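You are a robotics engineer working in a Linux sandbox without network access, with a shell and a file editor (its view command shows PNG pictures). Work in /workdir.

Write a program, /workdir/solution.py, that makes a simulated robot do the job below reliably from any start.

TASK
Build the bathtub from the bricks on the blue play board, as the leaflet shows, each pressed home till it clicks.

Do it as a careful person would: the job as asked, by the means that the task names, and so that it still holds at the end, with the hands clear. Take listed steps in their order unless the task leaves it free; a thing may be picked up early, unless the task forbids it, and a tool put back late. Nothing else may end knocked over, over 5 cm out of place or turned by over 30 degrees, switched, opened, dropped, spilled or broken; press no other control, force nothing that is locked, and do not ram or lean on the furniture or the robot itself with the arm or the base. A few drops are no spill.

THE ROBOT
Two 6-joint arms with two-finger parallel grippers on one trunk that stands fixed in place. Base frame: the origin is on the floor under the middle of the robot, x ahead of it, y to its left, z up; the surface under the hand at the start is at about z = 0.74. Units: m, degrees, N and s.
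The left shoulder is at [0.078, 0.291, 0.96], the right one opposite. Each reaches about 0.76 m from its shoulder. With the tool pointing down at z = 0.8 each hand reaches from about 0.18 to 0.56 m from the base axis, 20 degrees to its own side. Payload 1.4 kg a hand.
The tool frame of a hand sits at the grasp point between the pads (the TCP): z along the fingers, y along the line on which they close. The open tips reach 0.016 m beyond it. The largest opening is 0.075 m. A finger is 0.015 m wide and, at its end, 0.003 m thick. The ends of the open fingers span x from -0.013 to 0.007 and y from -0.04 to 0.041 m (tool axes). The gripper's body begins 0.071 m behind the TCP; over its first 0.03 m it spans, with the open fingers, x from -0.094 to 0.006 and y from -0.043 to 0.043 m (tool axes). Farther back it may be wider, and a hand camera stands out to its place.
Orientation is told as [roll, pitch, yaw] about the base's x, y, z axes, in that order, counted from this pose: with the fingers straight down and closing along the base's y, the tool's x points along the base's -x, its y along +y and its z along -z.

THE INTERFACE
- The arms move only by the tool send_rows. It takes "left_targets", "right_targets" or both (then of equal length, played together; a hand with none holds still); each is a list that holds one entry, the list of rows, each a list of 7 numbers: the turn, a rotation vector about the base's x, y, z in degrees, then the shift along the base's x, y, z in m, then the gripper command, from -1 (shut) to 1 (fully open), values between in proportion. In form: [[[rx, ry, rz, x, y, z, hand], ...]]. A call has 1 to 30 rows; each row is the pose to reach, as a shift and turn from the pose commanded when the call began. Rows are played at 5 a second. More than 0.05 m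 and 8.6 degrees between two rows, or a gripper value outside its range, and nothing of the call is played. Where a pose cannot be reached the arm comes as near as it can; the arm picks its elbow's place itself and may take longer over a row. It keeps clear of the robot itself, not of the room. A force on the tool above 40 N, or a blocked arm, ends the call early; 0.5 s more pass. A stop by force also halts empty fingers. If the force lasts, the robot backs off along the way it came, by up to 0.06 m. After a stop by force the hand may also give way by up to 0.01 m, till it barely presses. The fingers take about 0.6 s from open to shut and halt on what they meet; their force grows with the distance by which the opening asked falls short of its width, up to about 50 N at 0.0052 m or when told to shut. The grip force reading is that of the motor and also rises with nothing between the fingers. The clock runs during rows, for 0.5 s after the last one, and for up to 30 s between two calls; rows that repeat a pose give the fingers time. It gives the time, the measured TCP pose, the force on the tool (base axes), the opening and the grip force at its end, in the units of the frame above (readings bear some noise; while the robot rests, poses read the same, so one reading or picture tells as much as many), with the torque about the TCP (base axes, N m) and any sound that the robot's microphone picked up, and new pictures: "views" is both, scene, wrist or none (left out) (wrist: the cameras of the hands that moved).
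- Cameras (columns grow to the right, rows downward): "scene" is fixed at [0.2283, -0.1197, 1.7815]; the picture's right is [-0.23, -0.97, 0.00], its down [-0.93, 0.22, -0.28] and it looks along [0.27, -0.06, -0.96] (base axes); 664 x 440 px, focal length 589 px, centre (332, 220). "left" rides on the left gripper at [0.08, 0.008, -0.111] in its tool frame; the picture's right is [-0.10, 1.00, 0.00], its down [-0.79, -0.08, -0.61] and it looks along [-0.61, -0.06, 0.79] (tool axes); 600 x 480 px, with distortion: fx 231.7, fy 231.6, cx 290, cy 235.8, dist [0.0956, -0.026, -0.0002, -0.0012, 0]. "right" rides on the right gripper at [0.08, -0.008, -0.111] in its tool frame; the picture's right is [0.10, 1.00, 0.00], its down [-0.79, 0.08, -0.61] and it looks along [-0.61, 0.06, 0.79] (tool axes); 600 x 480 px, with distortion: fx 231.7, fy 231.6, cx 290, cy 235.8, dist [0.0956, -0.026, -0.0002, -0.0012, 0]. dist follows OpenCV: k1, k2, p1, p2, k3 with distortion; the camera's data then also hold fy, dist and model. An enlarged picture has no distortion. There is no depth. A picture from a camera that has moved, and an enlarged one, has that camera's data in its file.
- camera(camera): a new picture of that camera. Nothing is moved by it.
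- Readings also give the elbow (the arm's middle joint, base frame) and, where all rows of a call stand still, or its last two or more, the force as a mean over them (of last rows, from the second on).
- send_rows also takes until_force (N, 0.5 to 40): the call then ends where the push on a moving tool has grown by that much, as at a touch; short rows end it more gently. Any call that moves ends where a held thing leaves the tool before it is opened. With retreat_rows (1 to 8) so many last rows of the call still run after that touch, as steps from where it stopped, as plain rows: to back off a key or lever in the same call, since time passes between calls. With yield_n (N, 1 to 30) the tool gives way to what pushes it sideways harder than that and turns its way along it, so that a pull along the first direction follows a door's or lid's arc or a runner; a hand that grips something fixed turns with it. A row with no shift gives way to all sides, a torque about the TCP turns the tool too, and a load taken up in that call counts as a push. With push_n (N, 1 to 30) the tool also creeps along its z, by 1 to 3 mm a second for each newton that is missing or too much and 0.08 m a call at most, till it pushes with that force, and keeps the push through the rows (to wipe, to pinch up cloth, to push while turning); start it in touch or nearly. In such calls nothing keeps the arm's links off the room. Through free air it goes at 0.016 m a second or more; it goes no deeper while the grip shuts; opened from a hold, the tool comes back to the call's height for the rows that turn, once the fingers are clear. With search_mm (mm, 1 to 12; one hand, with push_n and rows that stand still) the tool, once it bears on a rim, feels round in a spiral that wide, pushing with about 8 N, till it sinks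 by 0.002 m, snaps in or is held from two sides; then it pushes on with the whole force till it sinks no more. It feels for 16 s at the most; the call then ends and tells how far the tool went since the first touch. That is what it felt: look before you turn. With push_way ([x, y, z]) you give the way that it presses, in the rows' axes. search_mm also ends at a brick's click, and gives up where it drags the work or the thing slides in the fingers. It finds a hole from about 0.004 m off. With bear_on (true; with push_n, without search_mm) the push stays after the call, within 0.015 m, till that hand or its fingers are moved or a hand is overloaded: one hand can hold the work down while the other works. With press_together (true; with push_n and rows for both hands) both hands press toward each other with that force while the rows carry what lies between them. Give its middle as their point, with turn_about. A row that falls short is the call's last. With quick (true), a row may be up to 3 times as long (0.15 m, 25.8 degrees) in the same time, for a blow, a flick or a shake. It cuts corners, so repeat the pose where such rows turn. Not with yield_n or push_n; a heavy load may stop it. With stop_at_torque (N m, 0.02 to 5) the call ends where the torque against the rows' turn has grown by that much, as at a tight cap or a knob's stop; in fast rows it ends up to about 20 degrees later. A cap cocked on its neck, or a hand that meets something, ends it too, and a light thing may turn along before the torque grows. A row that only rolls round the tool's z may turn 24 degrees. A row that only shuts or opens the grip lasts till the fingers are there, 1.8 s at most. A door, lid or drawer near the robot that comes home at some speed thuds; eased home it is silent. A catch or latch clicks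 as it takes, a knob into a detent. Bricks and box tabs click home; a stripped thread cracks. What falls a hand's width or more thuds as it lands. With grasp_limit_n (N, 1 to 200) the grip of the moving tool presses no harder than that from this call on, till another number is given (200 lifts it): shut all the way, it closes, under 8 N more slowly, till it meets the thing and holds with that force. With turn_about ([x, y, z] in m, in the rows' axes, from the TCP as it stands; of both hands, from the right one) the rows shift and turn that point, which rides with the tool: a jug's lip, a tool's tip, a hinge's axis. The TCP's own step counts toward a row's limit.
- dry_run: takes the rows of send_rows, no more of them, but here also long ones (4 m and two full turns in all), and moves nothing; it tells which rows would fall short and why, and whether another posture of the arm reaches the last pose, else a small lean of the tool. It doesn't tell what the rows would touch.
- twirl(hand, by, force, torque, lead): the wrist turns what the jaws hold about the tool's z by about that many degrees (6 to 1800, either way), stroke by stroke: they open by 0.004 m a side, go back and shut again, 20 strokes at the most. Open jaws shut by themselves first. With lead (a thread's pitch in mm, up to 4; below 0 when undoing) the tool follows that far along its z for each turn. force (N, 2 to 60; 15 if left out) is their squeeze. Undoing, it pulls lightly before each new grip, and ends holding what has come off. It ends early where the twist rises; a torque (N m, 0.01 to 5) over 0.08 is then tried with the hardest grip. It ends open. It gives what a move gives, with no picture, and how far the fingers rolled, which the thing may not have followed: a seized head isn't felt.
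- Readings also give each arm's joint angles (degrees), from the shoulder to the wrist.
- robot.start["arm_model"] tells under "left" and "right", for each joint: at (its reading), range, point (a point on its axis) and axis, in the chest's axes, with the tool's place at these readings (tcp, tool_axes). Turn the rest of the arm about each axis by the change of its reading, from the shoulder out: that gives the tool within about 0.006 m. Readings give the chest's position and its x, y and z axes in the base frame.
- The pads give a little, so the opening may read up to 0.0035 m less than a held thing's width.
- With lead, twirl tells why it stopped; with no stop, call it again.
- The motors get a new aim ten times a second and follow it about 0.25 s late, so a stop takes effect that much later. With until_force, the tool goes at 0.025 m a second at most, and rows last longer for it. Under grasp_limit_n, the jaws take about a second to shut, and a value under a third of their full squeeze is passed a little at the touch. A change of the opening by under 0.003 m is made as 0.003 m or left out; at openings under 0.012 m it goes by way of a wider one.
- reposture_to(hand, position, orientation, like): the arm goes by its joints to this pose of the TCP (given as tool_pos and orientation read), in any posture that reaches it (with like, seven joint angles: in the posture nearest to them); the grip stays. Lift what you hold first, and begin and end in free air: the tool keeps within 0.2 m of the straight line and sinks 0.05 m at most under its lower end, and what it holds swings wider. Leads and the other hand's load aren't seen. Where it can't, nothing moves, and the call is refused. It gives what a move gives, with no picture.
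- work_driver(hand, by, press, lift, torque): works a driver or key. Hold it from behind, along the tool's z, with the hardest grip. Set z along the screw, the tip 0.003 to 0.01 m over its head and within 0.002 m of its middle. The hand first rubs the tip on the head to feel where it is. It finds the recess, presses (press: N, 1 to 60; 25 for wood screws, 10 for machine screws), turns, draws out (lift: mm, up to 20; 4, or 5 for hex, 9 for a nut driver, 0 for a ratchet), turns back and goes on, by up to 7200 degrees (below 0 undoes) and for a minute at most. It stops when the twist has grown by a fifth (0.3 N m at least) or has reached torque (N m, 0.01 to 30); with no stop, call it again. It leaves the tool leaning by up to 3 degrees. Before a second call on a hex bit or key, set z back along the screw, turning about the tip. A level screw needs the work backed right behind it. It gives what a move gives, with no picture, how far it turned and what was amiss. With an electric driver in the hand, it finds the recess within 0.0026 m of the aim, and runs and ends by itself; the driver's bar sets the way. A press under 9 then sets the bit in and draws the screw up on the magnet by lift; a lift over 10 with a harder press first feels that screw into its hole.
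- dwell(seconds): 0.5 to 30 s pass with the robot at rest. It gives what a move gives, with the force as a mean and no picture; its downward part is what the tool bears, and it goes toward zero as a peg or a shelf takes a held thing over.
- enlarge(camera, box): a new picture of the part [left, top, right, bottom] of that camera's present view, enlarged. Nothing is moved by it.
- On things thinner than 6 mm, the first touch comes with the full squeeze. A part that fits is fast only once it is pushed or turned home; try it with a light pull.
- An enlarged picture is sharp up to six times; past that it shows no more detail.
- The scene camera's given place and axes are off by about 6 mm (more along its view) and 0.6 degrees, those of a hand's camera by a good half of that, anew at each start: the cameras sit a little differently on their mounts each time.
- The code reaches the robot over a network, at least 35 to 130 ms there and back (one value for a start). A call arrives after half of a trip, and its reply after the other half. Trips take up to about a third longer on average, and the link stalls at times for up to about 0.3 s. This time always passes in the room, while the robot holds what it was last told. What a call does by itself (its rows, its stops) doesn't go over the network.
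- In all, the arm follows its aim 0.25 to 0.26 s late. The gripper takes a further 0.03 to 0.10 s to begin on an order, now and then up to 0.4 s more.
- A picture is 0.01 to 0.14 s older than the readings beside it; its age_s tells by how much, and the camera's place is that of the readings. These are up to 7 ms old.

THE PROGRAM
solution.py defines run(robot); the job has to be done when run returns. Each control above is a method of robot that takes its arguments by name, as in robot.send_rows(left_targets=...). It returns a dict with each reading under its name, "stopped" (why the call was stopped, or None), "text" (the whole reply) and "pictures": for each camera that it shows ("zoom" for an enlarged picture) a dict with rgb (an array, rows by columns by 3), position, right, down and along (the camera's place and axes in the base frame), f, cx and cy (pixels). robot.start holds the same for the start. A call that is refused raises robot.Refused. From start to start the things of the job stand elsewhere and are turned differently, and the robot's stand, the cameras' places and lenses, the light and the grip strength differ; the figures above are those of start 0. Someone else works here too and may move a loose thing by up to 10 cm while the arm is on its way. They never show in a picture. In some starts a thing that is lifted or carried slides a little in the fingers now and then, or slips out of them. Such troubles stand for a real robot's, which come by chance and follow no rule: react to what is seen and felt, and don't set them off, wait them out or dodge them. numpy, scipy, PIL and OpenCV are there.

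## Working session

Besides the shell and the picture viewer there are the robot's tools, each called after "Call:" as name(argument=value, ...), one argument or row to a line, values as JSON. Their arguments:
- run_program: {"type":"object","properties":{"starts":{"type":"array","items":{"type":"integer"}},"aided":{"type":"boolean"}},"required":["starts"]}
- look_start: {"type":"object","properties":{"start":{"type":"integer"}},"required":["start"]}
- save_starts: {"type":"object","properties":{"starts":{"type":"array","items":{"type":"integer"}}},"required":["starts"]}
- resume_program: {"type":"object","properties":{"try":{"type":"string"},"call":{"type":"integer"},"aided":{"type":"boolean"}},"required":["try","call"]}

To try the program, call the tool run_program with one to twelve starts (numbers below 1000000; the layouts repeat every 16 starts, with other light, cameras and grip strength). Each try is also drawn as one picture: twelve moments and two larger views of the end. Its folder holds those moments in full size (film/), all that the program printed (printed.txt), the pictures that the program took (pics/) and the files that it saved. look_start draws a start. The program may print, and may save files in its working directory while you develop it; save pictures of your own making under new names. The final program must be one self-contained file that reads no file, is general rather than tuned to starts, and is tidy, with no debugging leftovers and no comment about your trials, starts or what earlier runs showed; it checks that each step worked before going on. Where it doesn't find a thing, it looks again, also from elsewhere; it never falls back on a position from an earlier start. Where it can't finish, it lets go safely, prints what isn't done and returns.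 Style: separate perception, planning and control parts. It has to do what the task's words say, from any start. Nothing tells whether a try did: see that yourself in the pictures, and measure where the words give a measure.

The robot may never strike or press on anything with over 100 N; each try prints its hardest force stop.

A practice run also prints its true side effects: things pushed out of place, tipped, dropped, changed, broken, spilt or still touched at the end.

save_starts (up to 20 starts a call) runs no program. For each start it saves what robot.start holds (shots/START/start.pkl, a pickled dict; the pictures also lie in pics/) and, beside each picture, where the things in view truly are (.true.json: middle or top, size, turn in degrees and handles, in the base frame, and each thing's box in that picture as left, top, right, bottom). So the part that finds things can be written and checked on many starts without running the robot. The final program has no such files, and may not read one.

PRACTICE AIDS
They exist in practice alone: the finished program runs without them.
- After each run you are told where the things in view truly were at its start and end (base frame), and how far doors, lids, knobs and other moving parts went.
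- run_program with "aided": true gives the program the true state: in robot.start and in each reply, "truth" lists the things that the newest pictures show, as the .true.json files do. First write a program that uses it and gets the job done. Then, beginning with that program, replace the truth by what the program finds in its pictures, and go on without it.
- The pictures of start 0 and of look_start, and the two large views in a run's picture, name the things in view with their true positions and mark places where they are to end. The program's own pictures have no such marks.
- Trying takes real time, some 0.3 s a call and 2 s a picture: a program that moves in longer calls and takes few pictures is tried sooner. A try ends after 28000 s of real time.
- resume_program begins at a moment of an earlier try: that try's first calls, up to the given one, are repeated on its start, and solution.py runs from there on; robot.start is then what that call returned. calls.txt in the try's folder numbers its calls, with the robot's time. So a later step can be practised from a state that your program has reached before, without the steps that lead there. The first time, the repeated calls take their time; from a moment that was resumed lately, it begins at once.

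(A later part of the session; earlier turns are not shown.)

```bash
cd /workdir/dev; cat g3_survey.py
```

```text
# =============================================================================
# Perception: finding bricks and the board from above
# =============================================================================

SCALE = 2.0
STUD_LEVEL = BOARD + 17
VIEW_LIMITS = np.array([310, 200])


@cache
def model_of(kind):
    return Model([(kind, pose())], 1.5 if kind.studs_x < 6 else 2.0, 16 if len(kind.studs) < 10 else 12)


@cache
def tub_model(count):
    """The base with the first so many bricks of the leaflet on it."""
    return Model([(BASE, pose())] + [(step.kind, step.place) for step in LEAFLET[:count]])


@dataclass(eq=False)
class Part:
    """A brick, or the base with all that is built on it, somewhere in the room."""

    kind: Kind
    place: np.ndarray
    model: Model
    evidence: float = 0.0
    level: bool = False
    fresh: bool = False
    view: object = None

    @property
    def middle(self):
        return apply(self.place, [0, 0, self.kind.height / 2])

    @property
    def tilt(self):
        return angle_between(self.place[:3, 2], Z)

    @property
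    def outline(self):
        return cv2.convexHull(apply(self.place, self.kind.corners)[:, :2].astype(np.float32))

    def overlaps(self, other):
        if self.kind == other.kind and norm(self.middle - other.middle) < 24:
            return True
        shared = cv2.intersectConvexConvex(self.outline, other.outline)[0]
        return shared > 0.3 * min(cv2.contourArea(self.outline), cv2.contourArea(other.outline))


def top_view(tiles, camera):
    """Join pictures from one camera pose into one that looks straight down from there."""
    f = SCALE * (camera[2, 3] - STUD_LEVEL)
    axes = turn(heading(camera[:3, 0]) * Z) @ np.diag([1.0, -1, -1])
    to_view = axes.T @ camera[:3, :3]
    rays = np.vstack([tile.ray(np.array([[0, 0], [0, 1], [1, 0], [1, 1]]) * tile.size) for tile in tiles]) @ to_view.T
    corners = np.clip(f * rays[:, :2] / np.maximum(rays[:, 2:], 0.05), -VIEW_LIMITS * SCALE, VIEW_LIMITS * SCALE)
    origin, size = corners.min(0), tuple(np.ptp(corners, axis=0).astype(int))
    lens = np.array([[f, 0, -origin[0]], [0, f, -origin[1]], [0, 0, 1]])
    canvas, covered = np.zeros((*size[::-1], 3), np.float32), np.zeros(size[::-1], bool)
    for tile in tiles:
        warp = lens @ to_view @ np.linalg.inv([[tile.f, 0, tile.centre[0]], [0, tile.f, tile.centre[1]], [0, 0, 1]])
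        colours = cv2.warpPerspective(tile.rgb, warp, size, flags=cv2.INTER_CUBIC, borderMode=cv2.BORDER_REPLICATE)
        valid = cv2.warpPerspective(1 - tile.blocked, warp, size, flags=cv2.INTER_NEAREST) > 0
        shared = valid & covered
        gain = canvas[shared].mean(0) / colours[shared].mean(0) if shared.sum() > 200 else 1.0
        canvas[valid & ~covered] = (colours * gain)[valid & ~covered]
        covered |= valid
    view = Picture(np.clip(canvas, 0, 255).astype(np.uint8), f, -origin, pose(axes, camera[:3, 3]))
    view.blocked = cv2.dilate((~covered).astype(np.uint8), np.ones((7, 7), np.uint8))
    return view


def on_level(view, pixels, height):
    """The points of the room that show at these pixels, if they lie at this height."""
    rays = view.ray(pixels) @ view.camera[:3, :3].T
    return view.camera[:3, 3] + rays * (height - view.camera[2, 3]) / rays[..., 2:]


def hue(colour):
    colour = np.asarray(colour, float) + 4
    return colour / colour.sum(-1, keepdims=True)


def find_studs(view):
    """Pixels and colours of the studs in a top view: a dark hole inside a round rim."""
    log = np.log(view.smooth)
    gx, gy = cv2.Sobel(log, cv2.CV_32F, 1, 0, scale=1 / 8), cv2.Sobel(log, cv2.CV_32F, 0, 1, scale=1 / 8)
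    mean = np.ones((1, 3), np.float32) / 3
    xx, yy, xy, gx, gy = [cv2.transform(v, mean) for v in (gx * gx, gy * gy, gx * gy, gx, gy)]
    weight = ((view.blocked == 0) / (xx + yy + 0.02 ** 2)).astype(np.float32)
    y, x = np.mgrid[-13:14, -13:14] / SCALE
    angle, score = np.arctan2(y, x), 0
    for field, radius, pattern in ((0.7 * gx * weight ** 0.5, HOLE_RADIUS, np.cos(angle)),
                                   (0.7 * gy * weight ** 0.5, HOLE_RADIUS, np.sin(angle)),
                                   (0.3 * (xx - yy) * weight, STUD_RADIUS, np.cos(2 * angle)),
                                   (0.6 * xy * weight, STUD_RADIUS, np.sin(2 * angle))):
        ring = np.exp(-0.5 * ((np.hypot(x, y) - radius) / 0.35) ** 2)
        score = score + cv2.filter2D(field, -1, (ring * pattern / ring.sum()).astype(np.float32))
    rows, columns = np.nonzero((score >= cv2.dilate(score, np.ones((29, 29), np.uint8))) & (score > 0.57))
    return np.c_[columns, rows].astype(float), cv2.blur(view.rgb, (13, 13))[rows, columns]


def stud_grids(pixels, colours):
    """Studs of one colour on a common grid, each group as their numbers and their cells."""
    points, hues = pixels / SCALE, hue(colours)
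    alike = np.linalg.norm(hues[:, None] - hues, axis=2) < 0.1
    misfit = np.abs(np.linalg.norm(points[:, None] - points, axis=2) - PITCH) + 99 * ~alike
    grids = []
    for first, second in sorted(zip(*np.nonzero(np.triu(misfit < 2.5))), key=misfit.__getitem__):
        if any(first in cells and second in cells for cells in grids):
            continue
        along = points[second] - points[first]
        axes = np.array([along, PITCH * unit(along[::-1] * [1, -1])])
        cells, queue = {first: np.zeros(2, int)}, [first]
        for stud in queue:
            for move in ((1, 0), (-1, 0), (0, 1), (0, -1), (2, 0), (-2, 0)):
                miss = np.linalg.norm(points - points[stud] - move @ axes, axis=1) + 99 * ~alike[stud]
                if miss.min() < 2.5 and miss.argmin() not in cells:
                    cells[miss.argmin()] = cells[stud] + move
                    queue.append(miss.argmin())
        grids.append(cells)
    grids += [{i: np.zeros(2, int)} for i in range(len(points)) if not any(i in cells for cells in grids)]
    return [(list(cells), np.array(list(cells.values()))) for cells in grids]


def grid_places(view, kind, pixels, cells):
    """Level poses of a brick that explain a grid of studs and leave no stud in plain view unfound."""
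    top = kind.height + STUD_HEIGHT
    points = on_level(view, pixels, BOARD + top)[:, :2] @ [1, 1j]
    studs = kind.studs + top * Z
    for quarter in range(2 if kind.symmetry == 180 else 1):
        grid = PITCH * (cells @ [1, 1j]) * 1j ** quarter
        grid -= grid.real.min() + 1j * grid.imag.min()
        yaw = np.angle(np.vdot(grid - grid.mean(), points - points.mean()))
        for corner in studs[:, :2] @ [1, 1j]:
            own = grid + corner
            if own.real.max() < kind.half[0] and own.imag.max() < kind.half[1]:
                origin = points.mean() - own.mean() * np.exp(1j * yaw)
                place = pose(turn(np.degrees(yaw) * Z), (origin.real, origin.imag, BOARD))
                shown = view.usable(view.project(apply(inverse(view.camera) @ place, studs)), 10)
                if len(cells) >= max(0.72 * shown.sum(), 0.5 * len(studs)):
                    yield place


def green_patches(view):
    """For each green area: its points in the room, and the direction of its straight sides."""
    colours = cv2.blur(view.rgb, (5, 5)).astype(np.float32) + 4
    green = (colours[..., 1] > 1.3 * np.maximum(colours[..., 0], colours[..., 2])) & (view.blocked == 0)
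    green = cv2.morphologyEx(green.astype(np.uint8), cv2.MORPH_OPEN, np.ones((5, 5), np.uint8))
    count, labels = cv2.connectedComponents(cv2.dilate(green, np.ones((41, 41), np.uint8)))
    for label in range(1, count):
        rows, columns = np.nonzero(green * (labels == label))
        if len(rows) > 3000:
            pixels = np.c_[columns, rows]
            hull = cv2.convexHull(pixels)[:, 0]
            rim = np.vstack([np.linspace(a, b, int(norm(b - a) / 4) + 1) for a, b in zip(hull, np.roll(hull, 1, 0))])
            rim = rim[(cv2.dilate(view.blocked, np.ones((11, 11), np.uint8)) == 0)[tuple(rim.astype(int).T[::-1])]]
            points, rim = on_level(view, pixels[::5], BOARD + PLATE), on_level(view, rim, BOARD + PLATE)

            def straightness(yaw):
                own = (rim @ turn(yaw * Z))[:, :2]
                return np.exp(-np.minimum(own - own.min(0), own.max(0) - own) / 1.5).sum()

            if len(rim) > 20:
                yield points, max(np.arange(0, 90, 0.5), key=straightness)


def base_places(points, yaw):
    """Level poses in which the base covers these points and is flush with them on two sides."""
    for axes in (turn(yaw * Z), turn((yaw + 90) * Z)):
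        low, high = np.percentile(points @ axes, (0.2, 99.8), axis=0)
        spare = (BASE.half - (high - low) / 2)[:2]
        if spare.min() > -9:
            for offset in product(*[(-room, room) if room > 2.5 else (0,) for room in spare]):
                yield pose(axes, axes @ np.r_[(low + high)[:2] / 2 + offset, BOARD])


def fit_part(view, kind, model, place, level=False):
    """Fit a part near a pose in the room; its evidence is the share of its edges that the picture shows."""
    back = inverse(view.camera)
    shifts, turns = ((20, 20, 0.3), (0.2, 0.2, 20)) if level else ((20, 20, 6), (6, 6, 20))
    fit = refine(view, model, back @ place, (8, 6, 4, 4, 3, 2, 2), prior=belief(back @ place, back[:3, :3], shifts, turns))
    evidence = fit.support.sum() / len(model.seen_from(inverse(fit.place)[:3, 3]))
    return Part(kind, view.camera @ fit.place, model, evidence, level, True, view), fit


def find_tub(view, built):
    """The base with so many bricks on it, found by its colour, with its fit."""
    model, back, found = tub_model(built), inverse(view.camera), []
    for points, yaw in green_patches(view):
        for place, half_turn in product(base_places(points, yaw), (0, 180)[:1 + (built > 0)]):
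            place = back @ place @ spin(Z, half_turn)
            fit = track(view, model, place, 6, belief(place, back[:3, :3], (10, 10, 4), (2, 2, 4)))
            if fit.score > 0.45:
                found.append(fit_part(view, BASE, model, view.camera @ fit.place))
    found = [(part, fit) for part, fit in found if fit.score > 0.6 and part.evidence > 0.35]
    return sorted(found, key=lambda entry: -entry[1].score)[:1]


def find_upright(view, built):
    """The tub and all bricks of a top view that show their studs, each with its fit."""
    pixels, colours = find_studs(view)
    found = dict(find_tub(view, built))
    for members, cells in stud_grids(pixels, colours):
        colour = np.median(hue(colours[members]), axis=0)
        for kind in KINDS:
            if kind != BASE and norm(colour - hue(COLOURS[kind.colour])) < 0.14:
                for place in grid_places(view, kind, pixels[members], cells):
                    part, fit = fit_part(view, kind, model_of(kind), place)
                    if fit.score < 0.78:
                        top = shift(*apply(place, kind.height * Z))
                        leaning = fit_part(view, kind, part.model, top @ spin(Y, -16) @ inverse(top) @ place)
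                        part, fit = max((part, fit), leaning, key=lambda entry: entry[1].score)
                    if fit.score > 0.6 and part.evidence > 0.5:
                        found[part] = fit
    return {part: found[part] for part in without_doubles(found)}


def find_again(view, part):
    """A known part, if the view shows it at or near its place."""
    back = inverse(view.camera)
    place = back @ part.place
    fit = track(view, part.model, place, 14, belief(place, back[:3, :3], (10, 10, 3), (1, 1, 4)))
    evidence = fit.support.sum() / len(part.model.seen_from(inverse(fit.place)[:3, 3]))
    again = Part(part.kind, view.camera @ fit.place, part.model, evidence - 0.1, part.level, True, view)
    if part.level:
        sight = again.middle - view.camera[:3, 3]
        again.place = shift(*sight * (part.middle[2] - again.middle[2]) / sight[2]) @ again.place
    return [again] if evidence > 0.55 and (part.kind == BASE or has_colour(view, again)) else []


def cover(view, parts):
    """A mask of the pixels that these parts take up."""
    mask = np.zeros_like(view.blocked)
    for part in parts:
        for kind, place in part.model.members:
            corners = kind.corners + np.sign(kind.corners - Z) * [1.5, 1.5, 0] + (kind.corners * Z > 0) * STUD_HEIGHT
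            pixels = view.project(apply(inverse(view.camera) @ part.place @ place, corners))
            cv2.fillConvexPoly(mask, cv2.convexHull(np.clip(pixels, -1e4, 1e4).round().astype(np.int32)), 1)
    return mask


def has_colour(view, part):
    colours = view.smooth[(cover(view, [part]) > view.blocked)] - 14
    errors = np.linalg.norm(hue(colours) - hue(COLOURS[part.kind.colour]), axis=1)
    return len(colours) > 0 and np.percentile(errors, 30) < 0.11


def find_toppled(view, kind, known, board):
    """Bricks of a kind that lie on a side or on their studs, away from the known parts."""
    masked = view.masked(view.blocked | cover(view, known))
    back, model, guesses = inverse(view.camera), model_of(kind), []
    attitudes = [spin(X, 180)] + [spin(X, 90), spin(Y, 90)][:(kind.height == BRICK) + (kind.studs_x == 2 * kind.studs_y)]
    middle = on_level(view, view.size / 2, TABLE)
    for attitude in attitudes:
        for yaw in np.arange(0, 360, min(15, 180 / kind.half[0])):
            place = set_on(spin(Z, yaw) @ attitude, kind, (*middle[:2], (TABLE + BOARD) / 2))
            rows = model.seen_from(apply(inverse(place), middle + 5000 * Z))
            upper = apply(place, rows[:, :3])[:, 2] > apply(place, model.centre)[2] - 3
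            rows = rows[upper & (np.abs(rows[:, 3:6] @ place[2, :3]) < 0.5)]
            table = slide(masked, rows[::1 + len(rows) // 120], back @ place, view.size.max() / 2, 4)
            guesses += [(value, view.camera @ moved_in_view(view, model, back @ place, pixels))
                        for value, pixels in peaks(table, 2, 4)]
    found = []
    for _, place in sorted(guesses, key=lambda guess: -guess[0])[:12]:
        for level in (False, True):
            part = Part(kind, place, model)
            part, _ = fit_part(masked, kind, model, settled(part, board, view.camera[:3, 3]), level)
            place = part.place
        if part.evidence > 0.55 and has_colour(masked, part):
            found.append(part)
    return without_doubles(found)


def set_on(place, kind, spot):
    """The pose with this orientation that has the brick's middle over a spot and its lowest point on it."""
    points = np.vstack([kind.corners, kind.studs + (kind.height + STUD_HEIGHT) * Z]) @ place[:3, :3].T
    return pose(place[:3, :3], np.asarray(spot) - np.r_[points[:8, :2].mean(0), points[:, 2].min()])


def up_axis(place):
    """The axis of a brick's own frame that points most nearly upward."""
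    index = np.abs(place[2, :3]).argmax()
    return np.eye(3)[index] * np.sign(place[2, index])


def settled(part, board, eye):
    """A part's pose, set level on the ground along the line of sight."""
    place = part.place
    if part.kind.round and abs(place[2, 2]) < 0.7:
        place = place @ spin(Z, heading(place[2, :2]) - 90)
    place = pose(turn_onto(place[:3, :3] @ up_axis(place), Z) @ place[:3, :3])
    ground = float(board.ground(part.middle))
    height = Part(part.kind, set_on(place, part.kind, ground * Z), part.model).middle[2]
    middle = eye + (part.middle - eye) * (height - eye[2]) / (part.middle[2] - eye[2])
    return set_on(place, part.kind, (*middle[:2], ground))


def grounded(view, part, board):
    """The part level on its ground, unless the view plainly shows it leaning."""
    place = settled(part, board, view.camera[:3, 3])
    level, _ = fit_part(view, part.kind, part.model, place, level=True)
    if level.evidence > part.evidence - 0.03 or part.tilt < 2.5:
        level.place = settled(level, board, view.camera[:3, 3])
        return level
    rise = TABLE - apply(part.place, part.kind.corners)[:, 2].min()
    if rise > -6:
        sight = part.middle - view.camera[:3, 3]
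        part.place = shift(*sight * rise / sight[2]) @ part.place
    return part


def without_doubles(parts):
    kept = []
    for part in sorted(parts, key=lambda p: (p.kind != BASE, -p.evidence - 0.3 * p.fresh)):
        if not any(part.overlaps(other) for other in kept):
            kept.append(part)
    return kept


def levelling(sightings, pivot, spreads):
    """The rise and the tilt about the pivot that set parts level on their ground.

    A sighting is a pose, its information matrix in the room's axes, and the height of its ground."""
    terms = []
    for place, information, ground in sightings:
        spread = 4 * np.linalg.inv(information + 1e-3 * np.eye(6))[2:5, 2:5] + np.diag([0.3, 0.1, 0.1]) ** 2
        x, y = np.radians(place[:2, 3] - pivot[:2])
        terms.append((np.array([[1, y, -x], [0, 1, 0], [0, 0, 1]]), np.linalg.inv(spread),
                      np.r_[ground - place[2, 3], turn_of(turn_onto(place[:3, 2], Z))[:2]]))
    change = np.zeros(3)
    for width in (30, 15, 8, 4, 3, 3):
        matrix, pull = np.diag(np.asarray(spreads, float) ** -2), np.zeros(3)
        for jacobian, weight, miss in terms:
            rest = miss - jacobian @ change
            weight = weight / (1 + rest @ weight @ rest / width ** 2)
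            matrix, pull = matrix + jacobian.T @ weight @ jacobian, pull + jacobian.T @ weight @ miss
        change = np.linalg.solve(matrix, pull)
    return shift(*pivot + change[0] * Z) @ pose(turn([*change[1:], 0])) @ shift(*-pivot)


def in_room_axes(information, camera):
    axes = np.kron(np.eye(2), camera[:3, :3])
    return axes @ information @ axes.T


@dataclass
class Board:
    """The play board: its front and back edges as lines x(y), and its ends."""

    front: np.ndarray
    back: np.ndarray
    ends: tuple

    def ground(self, points):
        x, y = np.asarray(points)[..., 0], np.asarray(points)[..., 1]
        inside = (x > np.polyval(self.front, y)) & (x < np.polyval(self.back, y))
        return np.where(inside & (y > self.ends[0]) & (y < self.ends[1]), BOARD, TABLE)


def board_rim(view, parts):
    """Points of the room where the blue board meets the table, each with its outward direction."""
    free = (view.blocked | cv2.dilate(cover(view, parts), np.ones((9, 9), np.uint8))) == 0
    smooth = cv2.blur(view.smooth, (5, 5))
    blueness = np.log(smooth[..., 2] / smooth[..., 0])
    neutral = blueness[free & (np.abs(blueness) < 0.25)]
    blue = free & (blueness > (np.median(neutral) if len(neutral) else 0) + 0.24)
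    blue = cv2.morphologyEx(blue.astype(np.uint8), cv2.MORPH_OPEN, np.ones((21, 21), np.uint8))
    table = cv2.morphologyEx((free & (blue == 0)).astype(np.uint8), cv2.MORPH_OPEN, np.ones((15, 15), np.uint8))
    rows, columns = np.nonzero(blue & cv2.dilate(table, np.ones((3, 3), np.uint8)))
    soft = cv2.blur(table.astype(np.float32) - blue, (15, 15))
    outward = unit(np.c_[cv2.Sobel(soft, -1, 1, 0)[rows, columns], cv2.Sobel(soft, -1, 0, 1)[rows, columns]])
    return np.c_[on_level(view, np.c_[columns, rows], BOARD)[:, :2], outward @ view.camera[:2, :2].T]


def find_board(rims):
    rim = np.vstack(rims)
    lines = []
    for side in (-1, 1):
        points = rim[side * rim[:, 2] > 0.95]
        if len(points) < 200:
            return None
        line = np.array([0, np.median(points[:, 0])])
        for width in (25, 10):
            near = points[np.abs(points[:, 0] - np.polyval(line, points[:, 1])) < width]
            line = np.polyfit(near[:, 1], near[:, 0], 1)
        lines.append((line, near[:, 1]))
    return Board(lines[0][0], lines[1][0], tuple(np.percentile(np.r_[lines[0][1], lines[1][1]], (0.5, 99.5))))


def track(picture, model, place, reach, prior, screens=(), turns=(0,)):
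    """Find a model within reach (mm) of a pose in the camera's frame, also turned about the room's upright."""
    centre, upright = apply(place, model.centre), picture.camera[2, :3]
    pixels = reach * picture.f / centre[2]
    step = 2 if pixels < 40 else 4
    guesses = []
    for angle in turns:
        guess = shift(*centre) @ spin(upright, angle) @ shift(*-centre) @ place
        rows = visible_edges(picture, model, guess, screens)
        rows = rows[::1 + len(rows) // 700]
        table = slide(picture, rows, guess, pixels, step, np.where(rows[:, 6] == OUTLINE, 2.0, 1.0))
        guesses += [(value, moved_in_view(picture, model, guess, offset))
                    for value, offset in peaks(table, 3, step)]
    guesses.sort(key=lambda guess: -guess[0])
    best = None
    for _, guess in guesses[:5]:
        fit = refine(picture, model, guess, (10, 7, 5, 4, 3, 2, 2), screens, (guess, prior[1]))
        if best is None or fit.score > best.score:
            best = fit
        if best.score > 0.8 or reach < 7 and best.score > 0.6:
            break
    return best_of_neighbours(picture, model, best, prior, screens)


def best_of_neighbours(picture, model, fit, prior, screens):
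    """Studs repeat, so a fit may be whole studs off: move it by a stud while that fits better."""
    kind = model.members[0][0]
    moves = [sign * PITCH * axis for axis, studs in ((X, kind.studs_x), (Y, kind.studs_y)) if studs > 1
             for sign in (-1, 1)]
    while fit.score > 0.35 and fit.weakest < 0.8 * fit.score:
        places = [fit.place @ shift(*move) for move in moves]
        others = [refine(picture, model, place, (4, 2), screens, (place, prior[1])) for place in places]
        better = max(others, key=lambda other: other.score, default=fit)
        if better.score < fit.score + 0.015:
            break
        fit = refine(picture, model, better.place, (3, 2), screens, (better.place, prior[1]))
    return fit


class Reading:
    """Where a brick is seen from its place. Its distance from the camera is less sure than its direction."""

    def __init__(self, step, seat, place, eye):
        self.step, self.place, self.error = step, place, difference(place, seat)
        self.error[5] *= step.kind.symmetry > 1
        sight = apply(place, step.kind.height * Z) - eye
        self.slope = sight[:2] / -sight[2]
        studs = np.vstack(footings(step)) @ seat[:3, :3].T
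        self.seat, self.lean = seat, float(-np.cross(np.radians(self.error[3:]), studs)[:, 2].min())
        self.twist = float(np.radians(abs(self.error[5])) * np.linalg.norm(studs, axis=1).max())

    def middle_of(self, studs):
        return apply(self.seat, studs.mean(0))

    def aside(self, height):
        """How far the brick is to the side of its place, if it truly is this high over it."""
        return self.error[:2] + (self.error[2] - height) * self.slope

    def miss(self, level):
        """The error (x, y, z, yaw) of a brick that rests on this level."""
        return np.r_[self.aside(level + self.lean), 0, self.error[5] * (self.twist > 0.12)]

    @property
    def centred_height(self):
        """How high the brick is over its place, if the studs centre it."""
        return float(self.error[2] + self.error[:2] @ self.slope / (self.slope @ self.slope))

    def may_be_engaged(self, bias, doubt, highest=3.95):
        """Whether the studs may be inside the brick; its height reads too high by bias, give or take doubt."""
        low, high = self.error[2] - bias - doubt, min(self.error[2] - bias + doubt, highest + self.lean / 2)
        return low < high and self.twist < 0.45 and norm(self.aside(np.clip(self.centred_height, low, high))) < 0.33

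    def is_home(self, clicked):
        return self.centred_height + self.lean < (1.5 if clicked else 0.6)
```

```bash
cd /workdir/dev; cat g2_kin.py g4_plan.py
```

```text
# =============================================================================
# Planning: reach, clearance, grasps and routes
# =============================================================================

POINTING_DOWN = np.diag([-1.0, 1.0, -1.0])


class Kinematics:
    """Joint angles to tool pose and back, for an arm whose joints 2 to 4 are parallel."""

    def __init__(self, model, chest):
        used = [i for i, (low, high) in enumerate(model["range"]) if high > low]
        self.rest, self.limits = np.array(model["at"])[used], np.array(model["range"])[used]
        self.points = 1000 * np.array(model["point"])[used] + chest
        self.axes = unit(np.array(model["axis"])[used])
        self.tool = pose(Rotation.from_matrix(np.array(model["tool_axes"]).T).as_matrix(),
                         1000 * np.array(model["tcp"]) + chest)
        self.foot = self.points[0, :2]
        self.wrist = self.points[4] + self.axes[4] * ((self.points[5] - self.points[4]) @ self.axes[4])
        self.outward = np.cross(self.axes[1], Z)
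        self.wrist_in_tool = apply(inverse(self.tool), self.wrist)
        self.reach = np.linalg.norm(np.diff([*self.points[1:4], self.wrist], axis=0), axis=1).sum()

    def forward(self, angles):
        result = np.eye(4)
        for point, axis, angle in zip(self.points, self.axes, angles - self.rest):
            rotation = turn(axis * angle)
            result = result @ pose(rotation, point - rotation @ point)
        return result @ self.tool

    def bearing(self, tool):
        return heading(tool[:2, 3] - self.foot)

    def torques(self, angles, point, force):
        """The joints' torques (N m) with which the tool exerts a force at a point."""
        result, chain = [], np.eye(4)
        for origin, axis, angle in zip(self.points, self.axes, angles - self.rest):
            result.append(chain[:3, :3] @ axis @ np.cross(point - apply(chain, origin), force) / 1000)
            rotation = turn(axis * angle)
            chain = chain @ pose(rotation, origin - rotation @ origin)
        return np.array(result)

    def _flat(self, v):
        return complex(v @ self.outward, -v[2])

    @staticmethod
    def _swing(axis, a, b):
        return np.degrees(np.arctan2(axis @ np.cross(a, b), a @ b - (a @ axis) * (b @ axis)))

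    def solve(self, tool):
        """Joint angles with the elbow up, and the arm's reserve of length (below 0: out of reach)."""
        motion = tool @ inverse(self.tool)
        wrist = apply(motion, self.wrist) - self.points[0]
        pan = wrap(heading(wrist) - heading(self.wrist - self.points[0]))
        back = turn(-pan * Z)
        rotation, wrist = back @ motion[:3, :3], back @ wrist + self.points[0]
        bend, lean, roll = self.axes[1], self.axes[4], self.axes[5]
        aim = rotation @ roll
        side = np.sign(bend @ np.cross(lean, roll))
        fifth = side * np.degrees(np.arcsin(np.clip(aim @ bend, -1, 1)) - np.arcsin(roll @ bend))
        pitch = self._swing(bend, turn(lean * fifth) @ roll, aim)
        sixth = self._swing(roll, lean, (turn(bend * pitch) @ turn(lean * fifth)).T @ rotation @ lean)
        upper, lower = self._flat(self.points[2] - self.points[1]), self._flat(self.points[3] - self.points[2])
        span = self._flat(wrist - turn(bend * pitch) @ (self.wrist - self.points[3]) - self.points[1])
        cosine = (abs(span) ** 2 - abs(upper) ** 2 - abs(lower) ** 2) / (2 * abs(upper) * abs(lower))
        third = np.arccos(np.clip(cosine, -1, 1)) - np.angle(lower / upper)
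        second, third = np.degrees([np.angle(span / (upper + lower * np.exp(1j * third))), third])
        angles = self.rest + [pan * self.axes[0, 2], second, third, pitch - second - third, fifth, sixth]
        angles[3:] = wrap(angles[3:])
        return angles, abs(upper) + abs(lower) - abs(span)

    def within_reach(self, tool):
        """A quick test that rules out poses whose wrist is plainly too far away."""
        wrist = apply(tool, self.wrist_in_tool) - self.points[0]
        shoulder = self.points[1] - self.points[0]
        return np.hypot(norm(wrist[:2]) - norm(shoulder[:2]), wrist[2] - shoulder[2]) < self.reach - 15

    def margin(self, tool):
        """How far the pose is from the arm's limits, in degrees or, for its length, millimetres."""
        angles, reserve = self.solve(tool)
        return min(reserve, (angles - self.limits[:, 0]).min(), (self.limits[:, 1] - angles).min())


def read_pose(reply, side):
    rotation = Rotation.from_euler("xyz", reply[side + "_orientation"], degrees=True).as_matrix()
    return pose(rotation @ POINTING_DOWN, 1000 * np.array(reply[side + "_tool_pos"]))



def straight(start, goal, pace):
    """Poses on the straight way to the goal, at most pace millimetres apart."""
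    step = difference(goal, start)
    count = int(max(norm(step[:3]), 5 * norm(step[3:])) / pace) + 1
    return [blend(start, goal, (i + 1) / count) for i in range(count)]


def swing(arm, start, goal):
    """Joint angles from start to goal, easing in and out."""
    step = difference(arm.pose_at(goal), arm.pose_at(start))
    count = int(max(norm(step[:3]) / 32, norm(step[3:]) / 5.5, np.abs(goal - start).max() / 7)) + 2
    shares = np.arange(1, count + 1) / count
    return [start + (goal - start) * (0.6 * share + 0.2 * (1 - np.cos(np.pi * share))) for share in shares]


LOOKOUTS = {"left": (-14, -36), "right": (20, -4, -28)}


def lookout(arm, bearing):
    """A pose high over the table from which the hand's camera looks nearly straight down."""
    side = 90 if arm.side == "right" else -90
    return shift(*arm.kinematics.foot) @ spin(Z, bearing) @ pose(
        turn(side * Z) @ turn(22 * Y) @ POINTING_DOWN, (385, 0, TABLE + 215))


def resting(arm):
    """A pose out of the other arm's way."""
    return shift(*arm.kinematics.foot) @ spin(Z, -25 if arm.side == "right" else 20) @ pose(
        POINTING_DOWN, (270, 0, TABLE + 190))


def pad_points(heights, spacing):
    """Points (x, z) spread over a finger's inner face, and the finger's thickness there."""
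    points = []
    for z in heights:
        back = finger_back(z)
        thickness = np.interp(z, *np.array([FINGER_ROOT, FINGER_KINK, FINGER_TIP_OUTER]).T[:0:-1])
        points += [(x, thickness, z) for x in np.linspace(back, 6.2, int((6.2 - back) / spacing) + 2)]
    return np.array(points)


PAD = pad_points(np.arange(TIP, -8, -0.75), 0.75) * [1, 0, 1]
FINGER = np.vstack([pad_points((16, 13, 10, 6, 2), 4), pad_points((-4, -11, -18, -26, -38, -50, -62), 9)])
HOUSING = np.array([*product(np.linspace(-92, 4, 7), np.linspace(-48, 48, 7), [-73]),
                    *product((66, 80, 94), (-20, 0, 20), (-97, -125)),
                    *product((-45, 0, 40), (-40, 0, 40), [-125])])


def gripper_points(opening):
    """Points on the gripper's skin in the tool's frame, and the extra room that each one needs."""
    fingers = np.vstack([on_finger(FINGER * [1, face, 1], opening, side) for face in (0, 1) for side in (-1, 1)])
    points = np.vstack([fingers, HOUSING])
    return points, np.clip(-points[:, 2] / 12, 0, 7)


@dataclass
class Scene:
    """What is known of the table: the board, the loose bricks, and the base with what is built on it."""

    board: Board = None
    loose: list = field(default_factory=list)
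    tub: Part = None

    @property
    def parts(self):
        return self.loose + [self.tub] * (self.tub is not None)

    def without(self, part):
        return Scene(self.board, [p for p in self.loose if p is not part], None if self.tub is part else self.tub)

    def missing(self, built):
        """The kinds of which fewer are known than the rest of the leaflet needs."""
        needed = [BASE] + [step.kind for step in LEAFLET[built:]]
        return [kind for kind in KINDS if sum(part.kind == kind for part in self.parts) < needed.count(kind)]

    def take_in(self, view, seen, built):
        """Replace what was known of the area that a view covers by what is seen there."""
        back = inverse(view.camera)
        kept = []
        for part in self.parts:
            if part.fresh or not view.usable(view.project(apply(back @ part.place, part.kind.corners)), 12).all():
                kept.append(part)
            elif not any(part.kind == other.kind and part.overlaps(other) for other in seen):
                kept += find_again(view, part)
        needed = [BASE] + [step.kind for step in LEAFLET[built:]]
        self.loose, self.tub = [], None
        for part in without_doubles(kept + seen):
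            if part.kind in needed:
                needed.remove(part.kind)
                if part.kind == BASE:
                    self.tub = part
                else:
                    self.loose.append(part)

    def gap(self, points, room=0.0):
        """The least distance of the points from any part, less the room that they need."""
        least, room = 40.0, np.broadcast_to(room, len(points))
        for part in self.parts:
            local = apply(inverse(part.place), points)
            near = ((local > part.model.low - least) & (local < part.model.high + least)).all(1)
            if near.any():
                least = min(least, (part.model.distance(local[near]) - room[near]).min())
        return least

    def admits(self, tool, opening, gap):
        """Whether the gripper is clear of the parts, of the ground and of what stands behind the board."""
        points, room = gripper_points(opening)
        points = apply(tool, points)
        behind = points[:, 0] - np.polyval(self.board.back, points[:, 1]) - 0.2 * (points[:, 2] - TABLE)
        above = points[:, 2] - room - self.board.ground(points - [3, 0, 0])
        return behind.max() < 28 and above.min() > -1.5 and self.gap(points, room) >= gap


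@dataclass(frozen=True, eq=False)
class Grasp:
    """The tool's pose in a brick's frame before and after the fingers shut, and how wide they are."""

    hold: np.ndarray
    shut: np.ndarray
    width: float
    opening: float
    by_studs: bool
    lands: bool
    cost: float


def grips(kind, up, closing):
    """Ways to pinch a brick along one of its axes: (width, offset, tip height, by the studs, cost)."""
    size, height = 2 * abs(kind.half @ closing), 2 * abs(kind.half @ up)
    if size < 66 and not (closing[2] and kind.round):
        heights = (0.0,) if height < 10 else (9.0, 13.0, 4.0) if up[2] > 0 else (2.5,)
        yield from ((size, 0.0, tip, False, i + 4 * (size > 60)) for i, tip in enumerate(heights))
    count = round(size / PITCH)
    if not closing[2] and up[2] >= 0 and (count > 4 or count > 2 and kind.height == PLATE):
        for first, span in product(range(1, count), (4, 2, 1)):
            if first + span < count and (span > 1 or count == 3):
                offset = (first + span / 2 - count / 2) * PITCH
                yield ((span - 1) * PITCH + 2 * STUD_RADIUS, offset, kind.height if up[2] else 2.0, True,
                       10 + 2 * (span < 4) + 0.3 * abs(offset))


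@cache
def grasps(kind, up, leaning):
    """Grasps of a brick whose own axis up points upward, the best first; leaning allows a slanted tool."""
    up, result = np.array(up), []
    middle, height = kind.height / 2 * Z, 2 * abs(kind.half @ up)
    ground = middle @ up - height / 2 - STUD_HEIGHT * (up[2] < 0)
    spread = range(0, 360, 15) if kind.round and up[2] and leaning else range(0, 360, 90)
    for closing in (turn(up * angle) @ np.roll(np.abs(up), 1) for angle in spread):
        along, square = np.cross(up, closing), closing.round() if not kind.round or not up[2] else X
        if up[2] <= 0 and square[2]:
            continue
        length = abs(kind.half @ np.cross(up, square))
        for width, offset, tip, by_studs, price in grips(kind, up, square):
            rolls = (0, -8, 8, -15, 15, -22, 22) if leaning and up[2] > 0 and height > 10 and not by_studs else (0,)
            for pitch, roll in product(range(-40, 36, 5) if leaning else (0,), rolls):
                axes = np.c_[along, closing, -up] @ turn(pitch * Y) @ turn(roll * X)
                pad = PAD @ axes.T
                depth = pad @ up - (pad @ up).min()
                touching = pad[depth < (STUD_HEIGHT if by_studs and up[2] else min(height - tip, 12))]
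                slant = np.radians(abs(roll))
                opening = width + 3.7 if by_studs else min(WIDEST, width + 12 + height * np.sin(slant))
                rise = ground + tip - (pad @ up).min() + opening / 2 * np.sin(slant)
                if by_studs and not up[2]:
                    shifts = [(kind.height - middle[2] - touching[:, 2].min()) * along[2] + (touching @ along).mean()]
                elif by_studs:
                    rows = np.unique((kind.studs @ along).round())
                    shifts = list(rows) if abs(pitch) > 5 or len(rows) == 1 else list(rows[1:] - PITCH / 2)
                else:
                    shifts = [s for s in (0, -4.2, 4.2, -14, 14, -24, 24, -36, 36) if abs(s) < length - 2]
                for slip in shifts:
                    position = (middle - up * (middle @ up) + offset * closing + rise * up
                                + (slip - (touching @ along).mean()) * along)
                    cost = price + 0.5 * abs(pitch) + 1.2 * abs(roll) + 0.4 * abs(slip)
                    upright = pose(axes @ turn(-roll * X), position)
                    hold = pose(axes, position + (upright[:3, 2] - axes[:, 2]) @ closing * closing * (TIP - 6))
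                    result.append(Grasp(hold, upright, width, opening, by_studs,
                                        tip == 0 or by_studs and up[2] > 0, cost))
    return sorted(result, key=lambda grasp: grasp.cost)


def backed_off(tool, distance):
    return tool @ shift(0, 0, -distance)


def workable(arm, scene, tool, opening, gap):
    """Whether the arm can come to this pose along the tool's axis and lift something from it."""
    return (all(arm.margin(p) > 4 for p in (tool, shift(0, 0, 14) @ tool, backed_off(tool, 40)))
            and all(scene.admits(backed_off(tool, distance), opening, gap) for distance in (0, 12, 26, 40)))


def turned(kind):
    """The turns about its upright that leave a brick as it was."""
    return [spin(Z, angle) for angle in range(0, 360, max(kind.symmetry, 15))]


def release_opening(grasp):
    return grasp.opening if grasp.by_studs else grasp.width + 3.5


@cache
def building_grasps(step):
    """Grasps, in the frame of the step's place, that leave the fingers room among the bricks set before."""
    options = []
    for grasp in grasps(step.kind, tuple(Z), False):
        tool, gap = step.place @ grasp.hold, finger_room(step, grasp.hold, grasp)
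        if gap > 1.0:
            options.append((grasp.cost + angle_between(tool[:3, 0], -Y) / 12 + 3 * max(0, 2.5 - gap), grasp))
    options.sort(key=lambda option: option[0])
    return [grasp for cost, grasp in options if cost < options[0][0] + 6]


@cache
def walls(step):
    """The bricks right beside a step's place, as (direction in the base's frame, height over the place)."""
    model, built = model_of(step.kind), tub_model(LEAFLET.index(step))
    rim = apply(step.place, model.edges[model.edges[:, 2] == 0, :3])
    found = []
    for direction in (X, -X, Y, -Y):
        heights = [height for height in (PLATE, 2 * PLATE, BRICK)
                   if built.distance(rim + 2 * direction + (height - 1) * Z).min() == 0]
        found += [(direction, max(heights))] if heights else []
    return found


@cache
def footings(step):
    """The studs that a step's brick goes onto (in the frame of its place), one array for each brick below."""
    found = []
    for kind, place in tub_model(LEAFLET.index(step)).members:
        studs = apply(inverse(step.place) @ place, kind.studs + kind.height * Z)
        studs = studs[(np.abs(studs) < [*step.kind.half[:2], 1]).all(1)]
        found += [studs] if len(studs) else []
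    return found


def finger_room(step, hold, grasp):
    """How near the fingers come to the bricks set before, when they hold a brick like this."""
    built = Scene(tub=Part(BASE, pose(), tub_model(LEAFLET.index(step))))
    return min(built.gap(apply(step.place @ hold, gripper_points(opening)[0]))
               for opening in (grasp.width - 1, release_opening(grasp)))


def plan_direct(arm, scene, part, step):
    """A grasp with which this arm can take the brick and set it, and the brick's pose that goes with it."""
    if part.tilt < 30:
        others = scene.without(part)
        for gap, grasp in product((5, 2.5, 1.2), building_grasps(step)):
            if arm.margin(scene.tub.place @ step.place @ grasp.hold) > 2:
                places = [part.place @ t for t in turned(part.kind)]
                for place in sorted(places, key=lambda p: abs(arm.angles_for(p @ grasp.hold)[5])):
                    if workable(arm, others, place @ grasp.hold, grasp.opening, gap):
                        return grasp, place
    return None


def picks(arms, scene, part):
    """Ways to pick a part up at all, the best first, as (arm, grasp)."""
    others, up = scene.without(part), up_axis(part.place)
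    near = sorted(arms, key=lambda arm: norm(arm.kinematics.foot - part.middle[:2]))
    near = [arm for arm in near if norm(arm.kinematics.foot - part.middle[:2]) < 720]
    options = grasps(part.kind, tuple(up), True)
    if up[2] <= 0:
        options = [grasp for grasp in options if abs(grasp.hold[:3, 2] @ up) < 0.85]
    for gap, grasp, arm in product((5, 2), options, near):
        tool = part.place @ grasp.hold
        if arm.kinematics.within_reach(tool) and workable(arm, others, tool, grasp.opening, gap):
            yield arm, grasp


def attitudes(part, grasp):
    """Orientations in which to set a held part down: upright, or a quarter turn nearer to it."""
    up = up_axis(part.place)
    if up[2] > 0:
        return [np.eye(3)]
    closing, tool = grasp.shut[:3, 1], grasp.shut[:3, 2]
    new_up = -unit(tool - up * (tool @ up))
    if new_up[2] < 0.9 and up[2] == 0:
        return []
    axes = np.array([closing, np.cross(new_up, closing), new_up])
    return [axes @ turn(unit(np.cross(up, new_up)) * lean) for lean in (10, 15, 20)]


def plan_set_down(arm, scene, part, grasp, spots, yaws=range(0, 360, 20)):
    """A pose over one of the spots in which the arm can set the held part down, well clear of the others."""
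    others = scene.without(part)
    body = np.vstack([part.model.edges[::6, :3], part.model.corners])
    for spot, attitude in product(spots, attitudes(part, grasp)):
        places = [set_on(pose(turn(yaw * Z) @ attitude), part.kind, spot) for yaw in yaws]
        places = [place for place in places if arm.kinematics.within_reach(place @ grasp.shut)]
        for place in sorted(places, key=lambda p: abs(arm.angles_for(p @ grasp.shut)[5]))[:4]:
            points = apply(place, body)
            if (np.ptp(scene.board.ground(np.r_[points, points + 12 * X * (spot[2] == TABLE)])) == 0 or part.kind == BASE) \
                    and others.gap(points) > (8 if part.kind == BASE else 24) \
                    and workable(arm, others, place @ grasp.shut, grasp.opening, 8):
                return place
    return None


def parking_spots(builder, scene, near):
    """Spots on the table before the board that the building arm reaches with its tool upright."""
    spots = [np.array([np.polyval(scene.board.front, y) - distance, y, TABLE])
             for y in np.arange(*scene.board.ends, 25) for distance in (60, 110)]
    spots = [spot for spot in spots if 250 < norm(spot[:2] - builder.kinematics.foot) < 430]
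    return sorted(spots, key=lambda spot: norm(spot - near))


def plan_ferry(arms, scene, part, spots, yaws=range(0, 360, 20)):
    """An arm, a grasp and a pose that bring a part to one of the spots."""
    for arm, grasp in islice(picks(arms, scene, part), 40):
        reachable = [spot for spot in spots if norm(spot[:2] - arm.kinematics.foot) < 600]
        place = plan_set_down(arm, scene, part, grasp, reachable, yaws)
        if place is not None:
            return arm, grasp, place
    return None


def sites(builder, scene):
    """Poses for the base at the board's front edge where the arm reaches all of the tub, the emptiest first."""
    options = []
    for y in np.arange(scene.board.ends[0] + 90, scene.board.ends[1] - 90, 15):
        site = pose(turn(-90 * Z), (np.polyval(scene.board.front, y) + 50, y, BOARD))
        margin = min(builder.margin(shift(0, 0, 25) @ site @ step.place @ building_grasps(step)[0].hold)
                     for step in LEAFLET)
        if margin > 3:
            options.append((len(in_the_way(scene, site)) - min(margin, 12) / 3 + abs(y - scene.tub.middle[1]) / 300, site))
    return [site for _, site in sorted(options, key=lambda option: option[0])]


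def in_the_way(scene, site):
    there = Scene(tub=Part(BASE, site, model_of(BASE)))
    return [part for part in scene.loose if there.gap(apply(part.place, part.model.edges[::4, :3])) < 16]


def raised(arm, tool, height):
    """The pose lifted to at least this height, and drawn in toward the arm as far as its reach asks."""
    tool = shift(0, 0, max(0.0, height - tool[2, 3])) @ tool
    inward = shift(*8 * unit(arm.kinematics.foot - tool[:2, 3]))
    for _ in range(25):
        if arm.margin(tool) > 2:
            break
        tool = inward @ tool
    return tool


def route(arm, scene, goal, opening, load=()):
    """Joint angles that lead to the goal over all parts; load holds points of a held part, in the tool's frame."""
    points = np.vstack([gripper_points(opening)[0], *load])
    for height in (0, *range(int(BOARD) + 60, int(BOARD) + 220, 25)):
        start, end = raised(arm, arm.pose, height), raised(arm, goal, height)
        across = swing(arm, arm.angles_for(start), arm.angles_for(end))
        swept = [apply(arm.pose_at(angles), points) for angles in across[1:-1]]
        if all(p[:, 2].min() > BOARD + 10 and scene.gap(p) > 12 for p in swept):
            break
    up, down = [[arm.angles_for(p) for p in straight(a, b, 20)] * (norm(difference(a, b)) > 1)
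                for a, b in ((arm.pose, start), (end, goal))]
    return up + across + down
```

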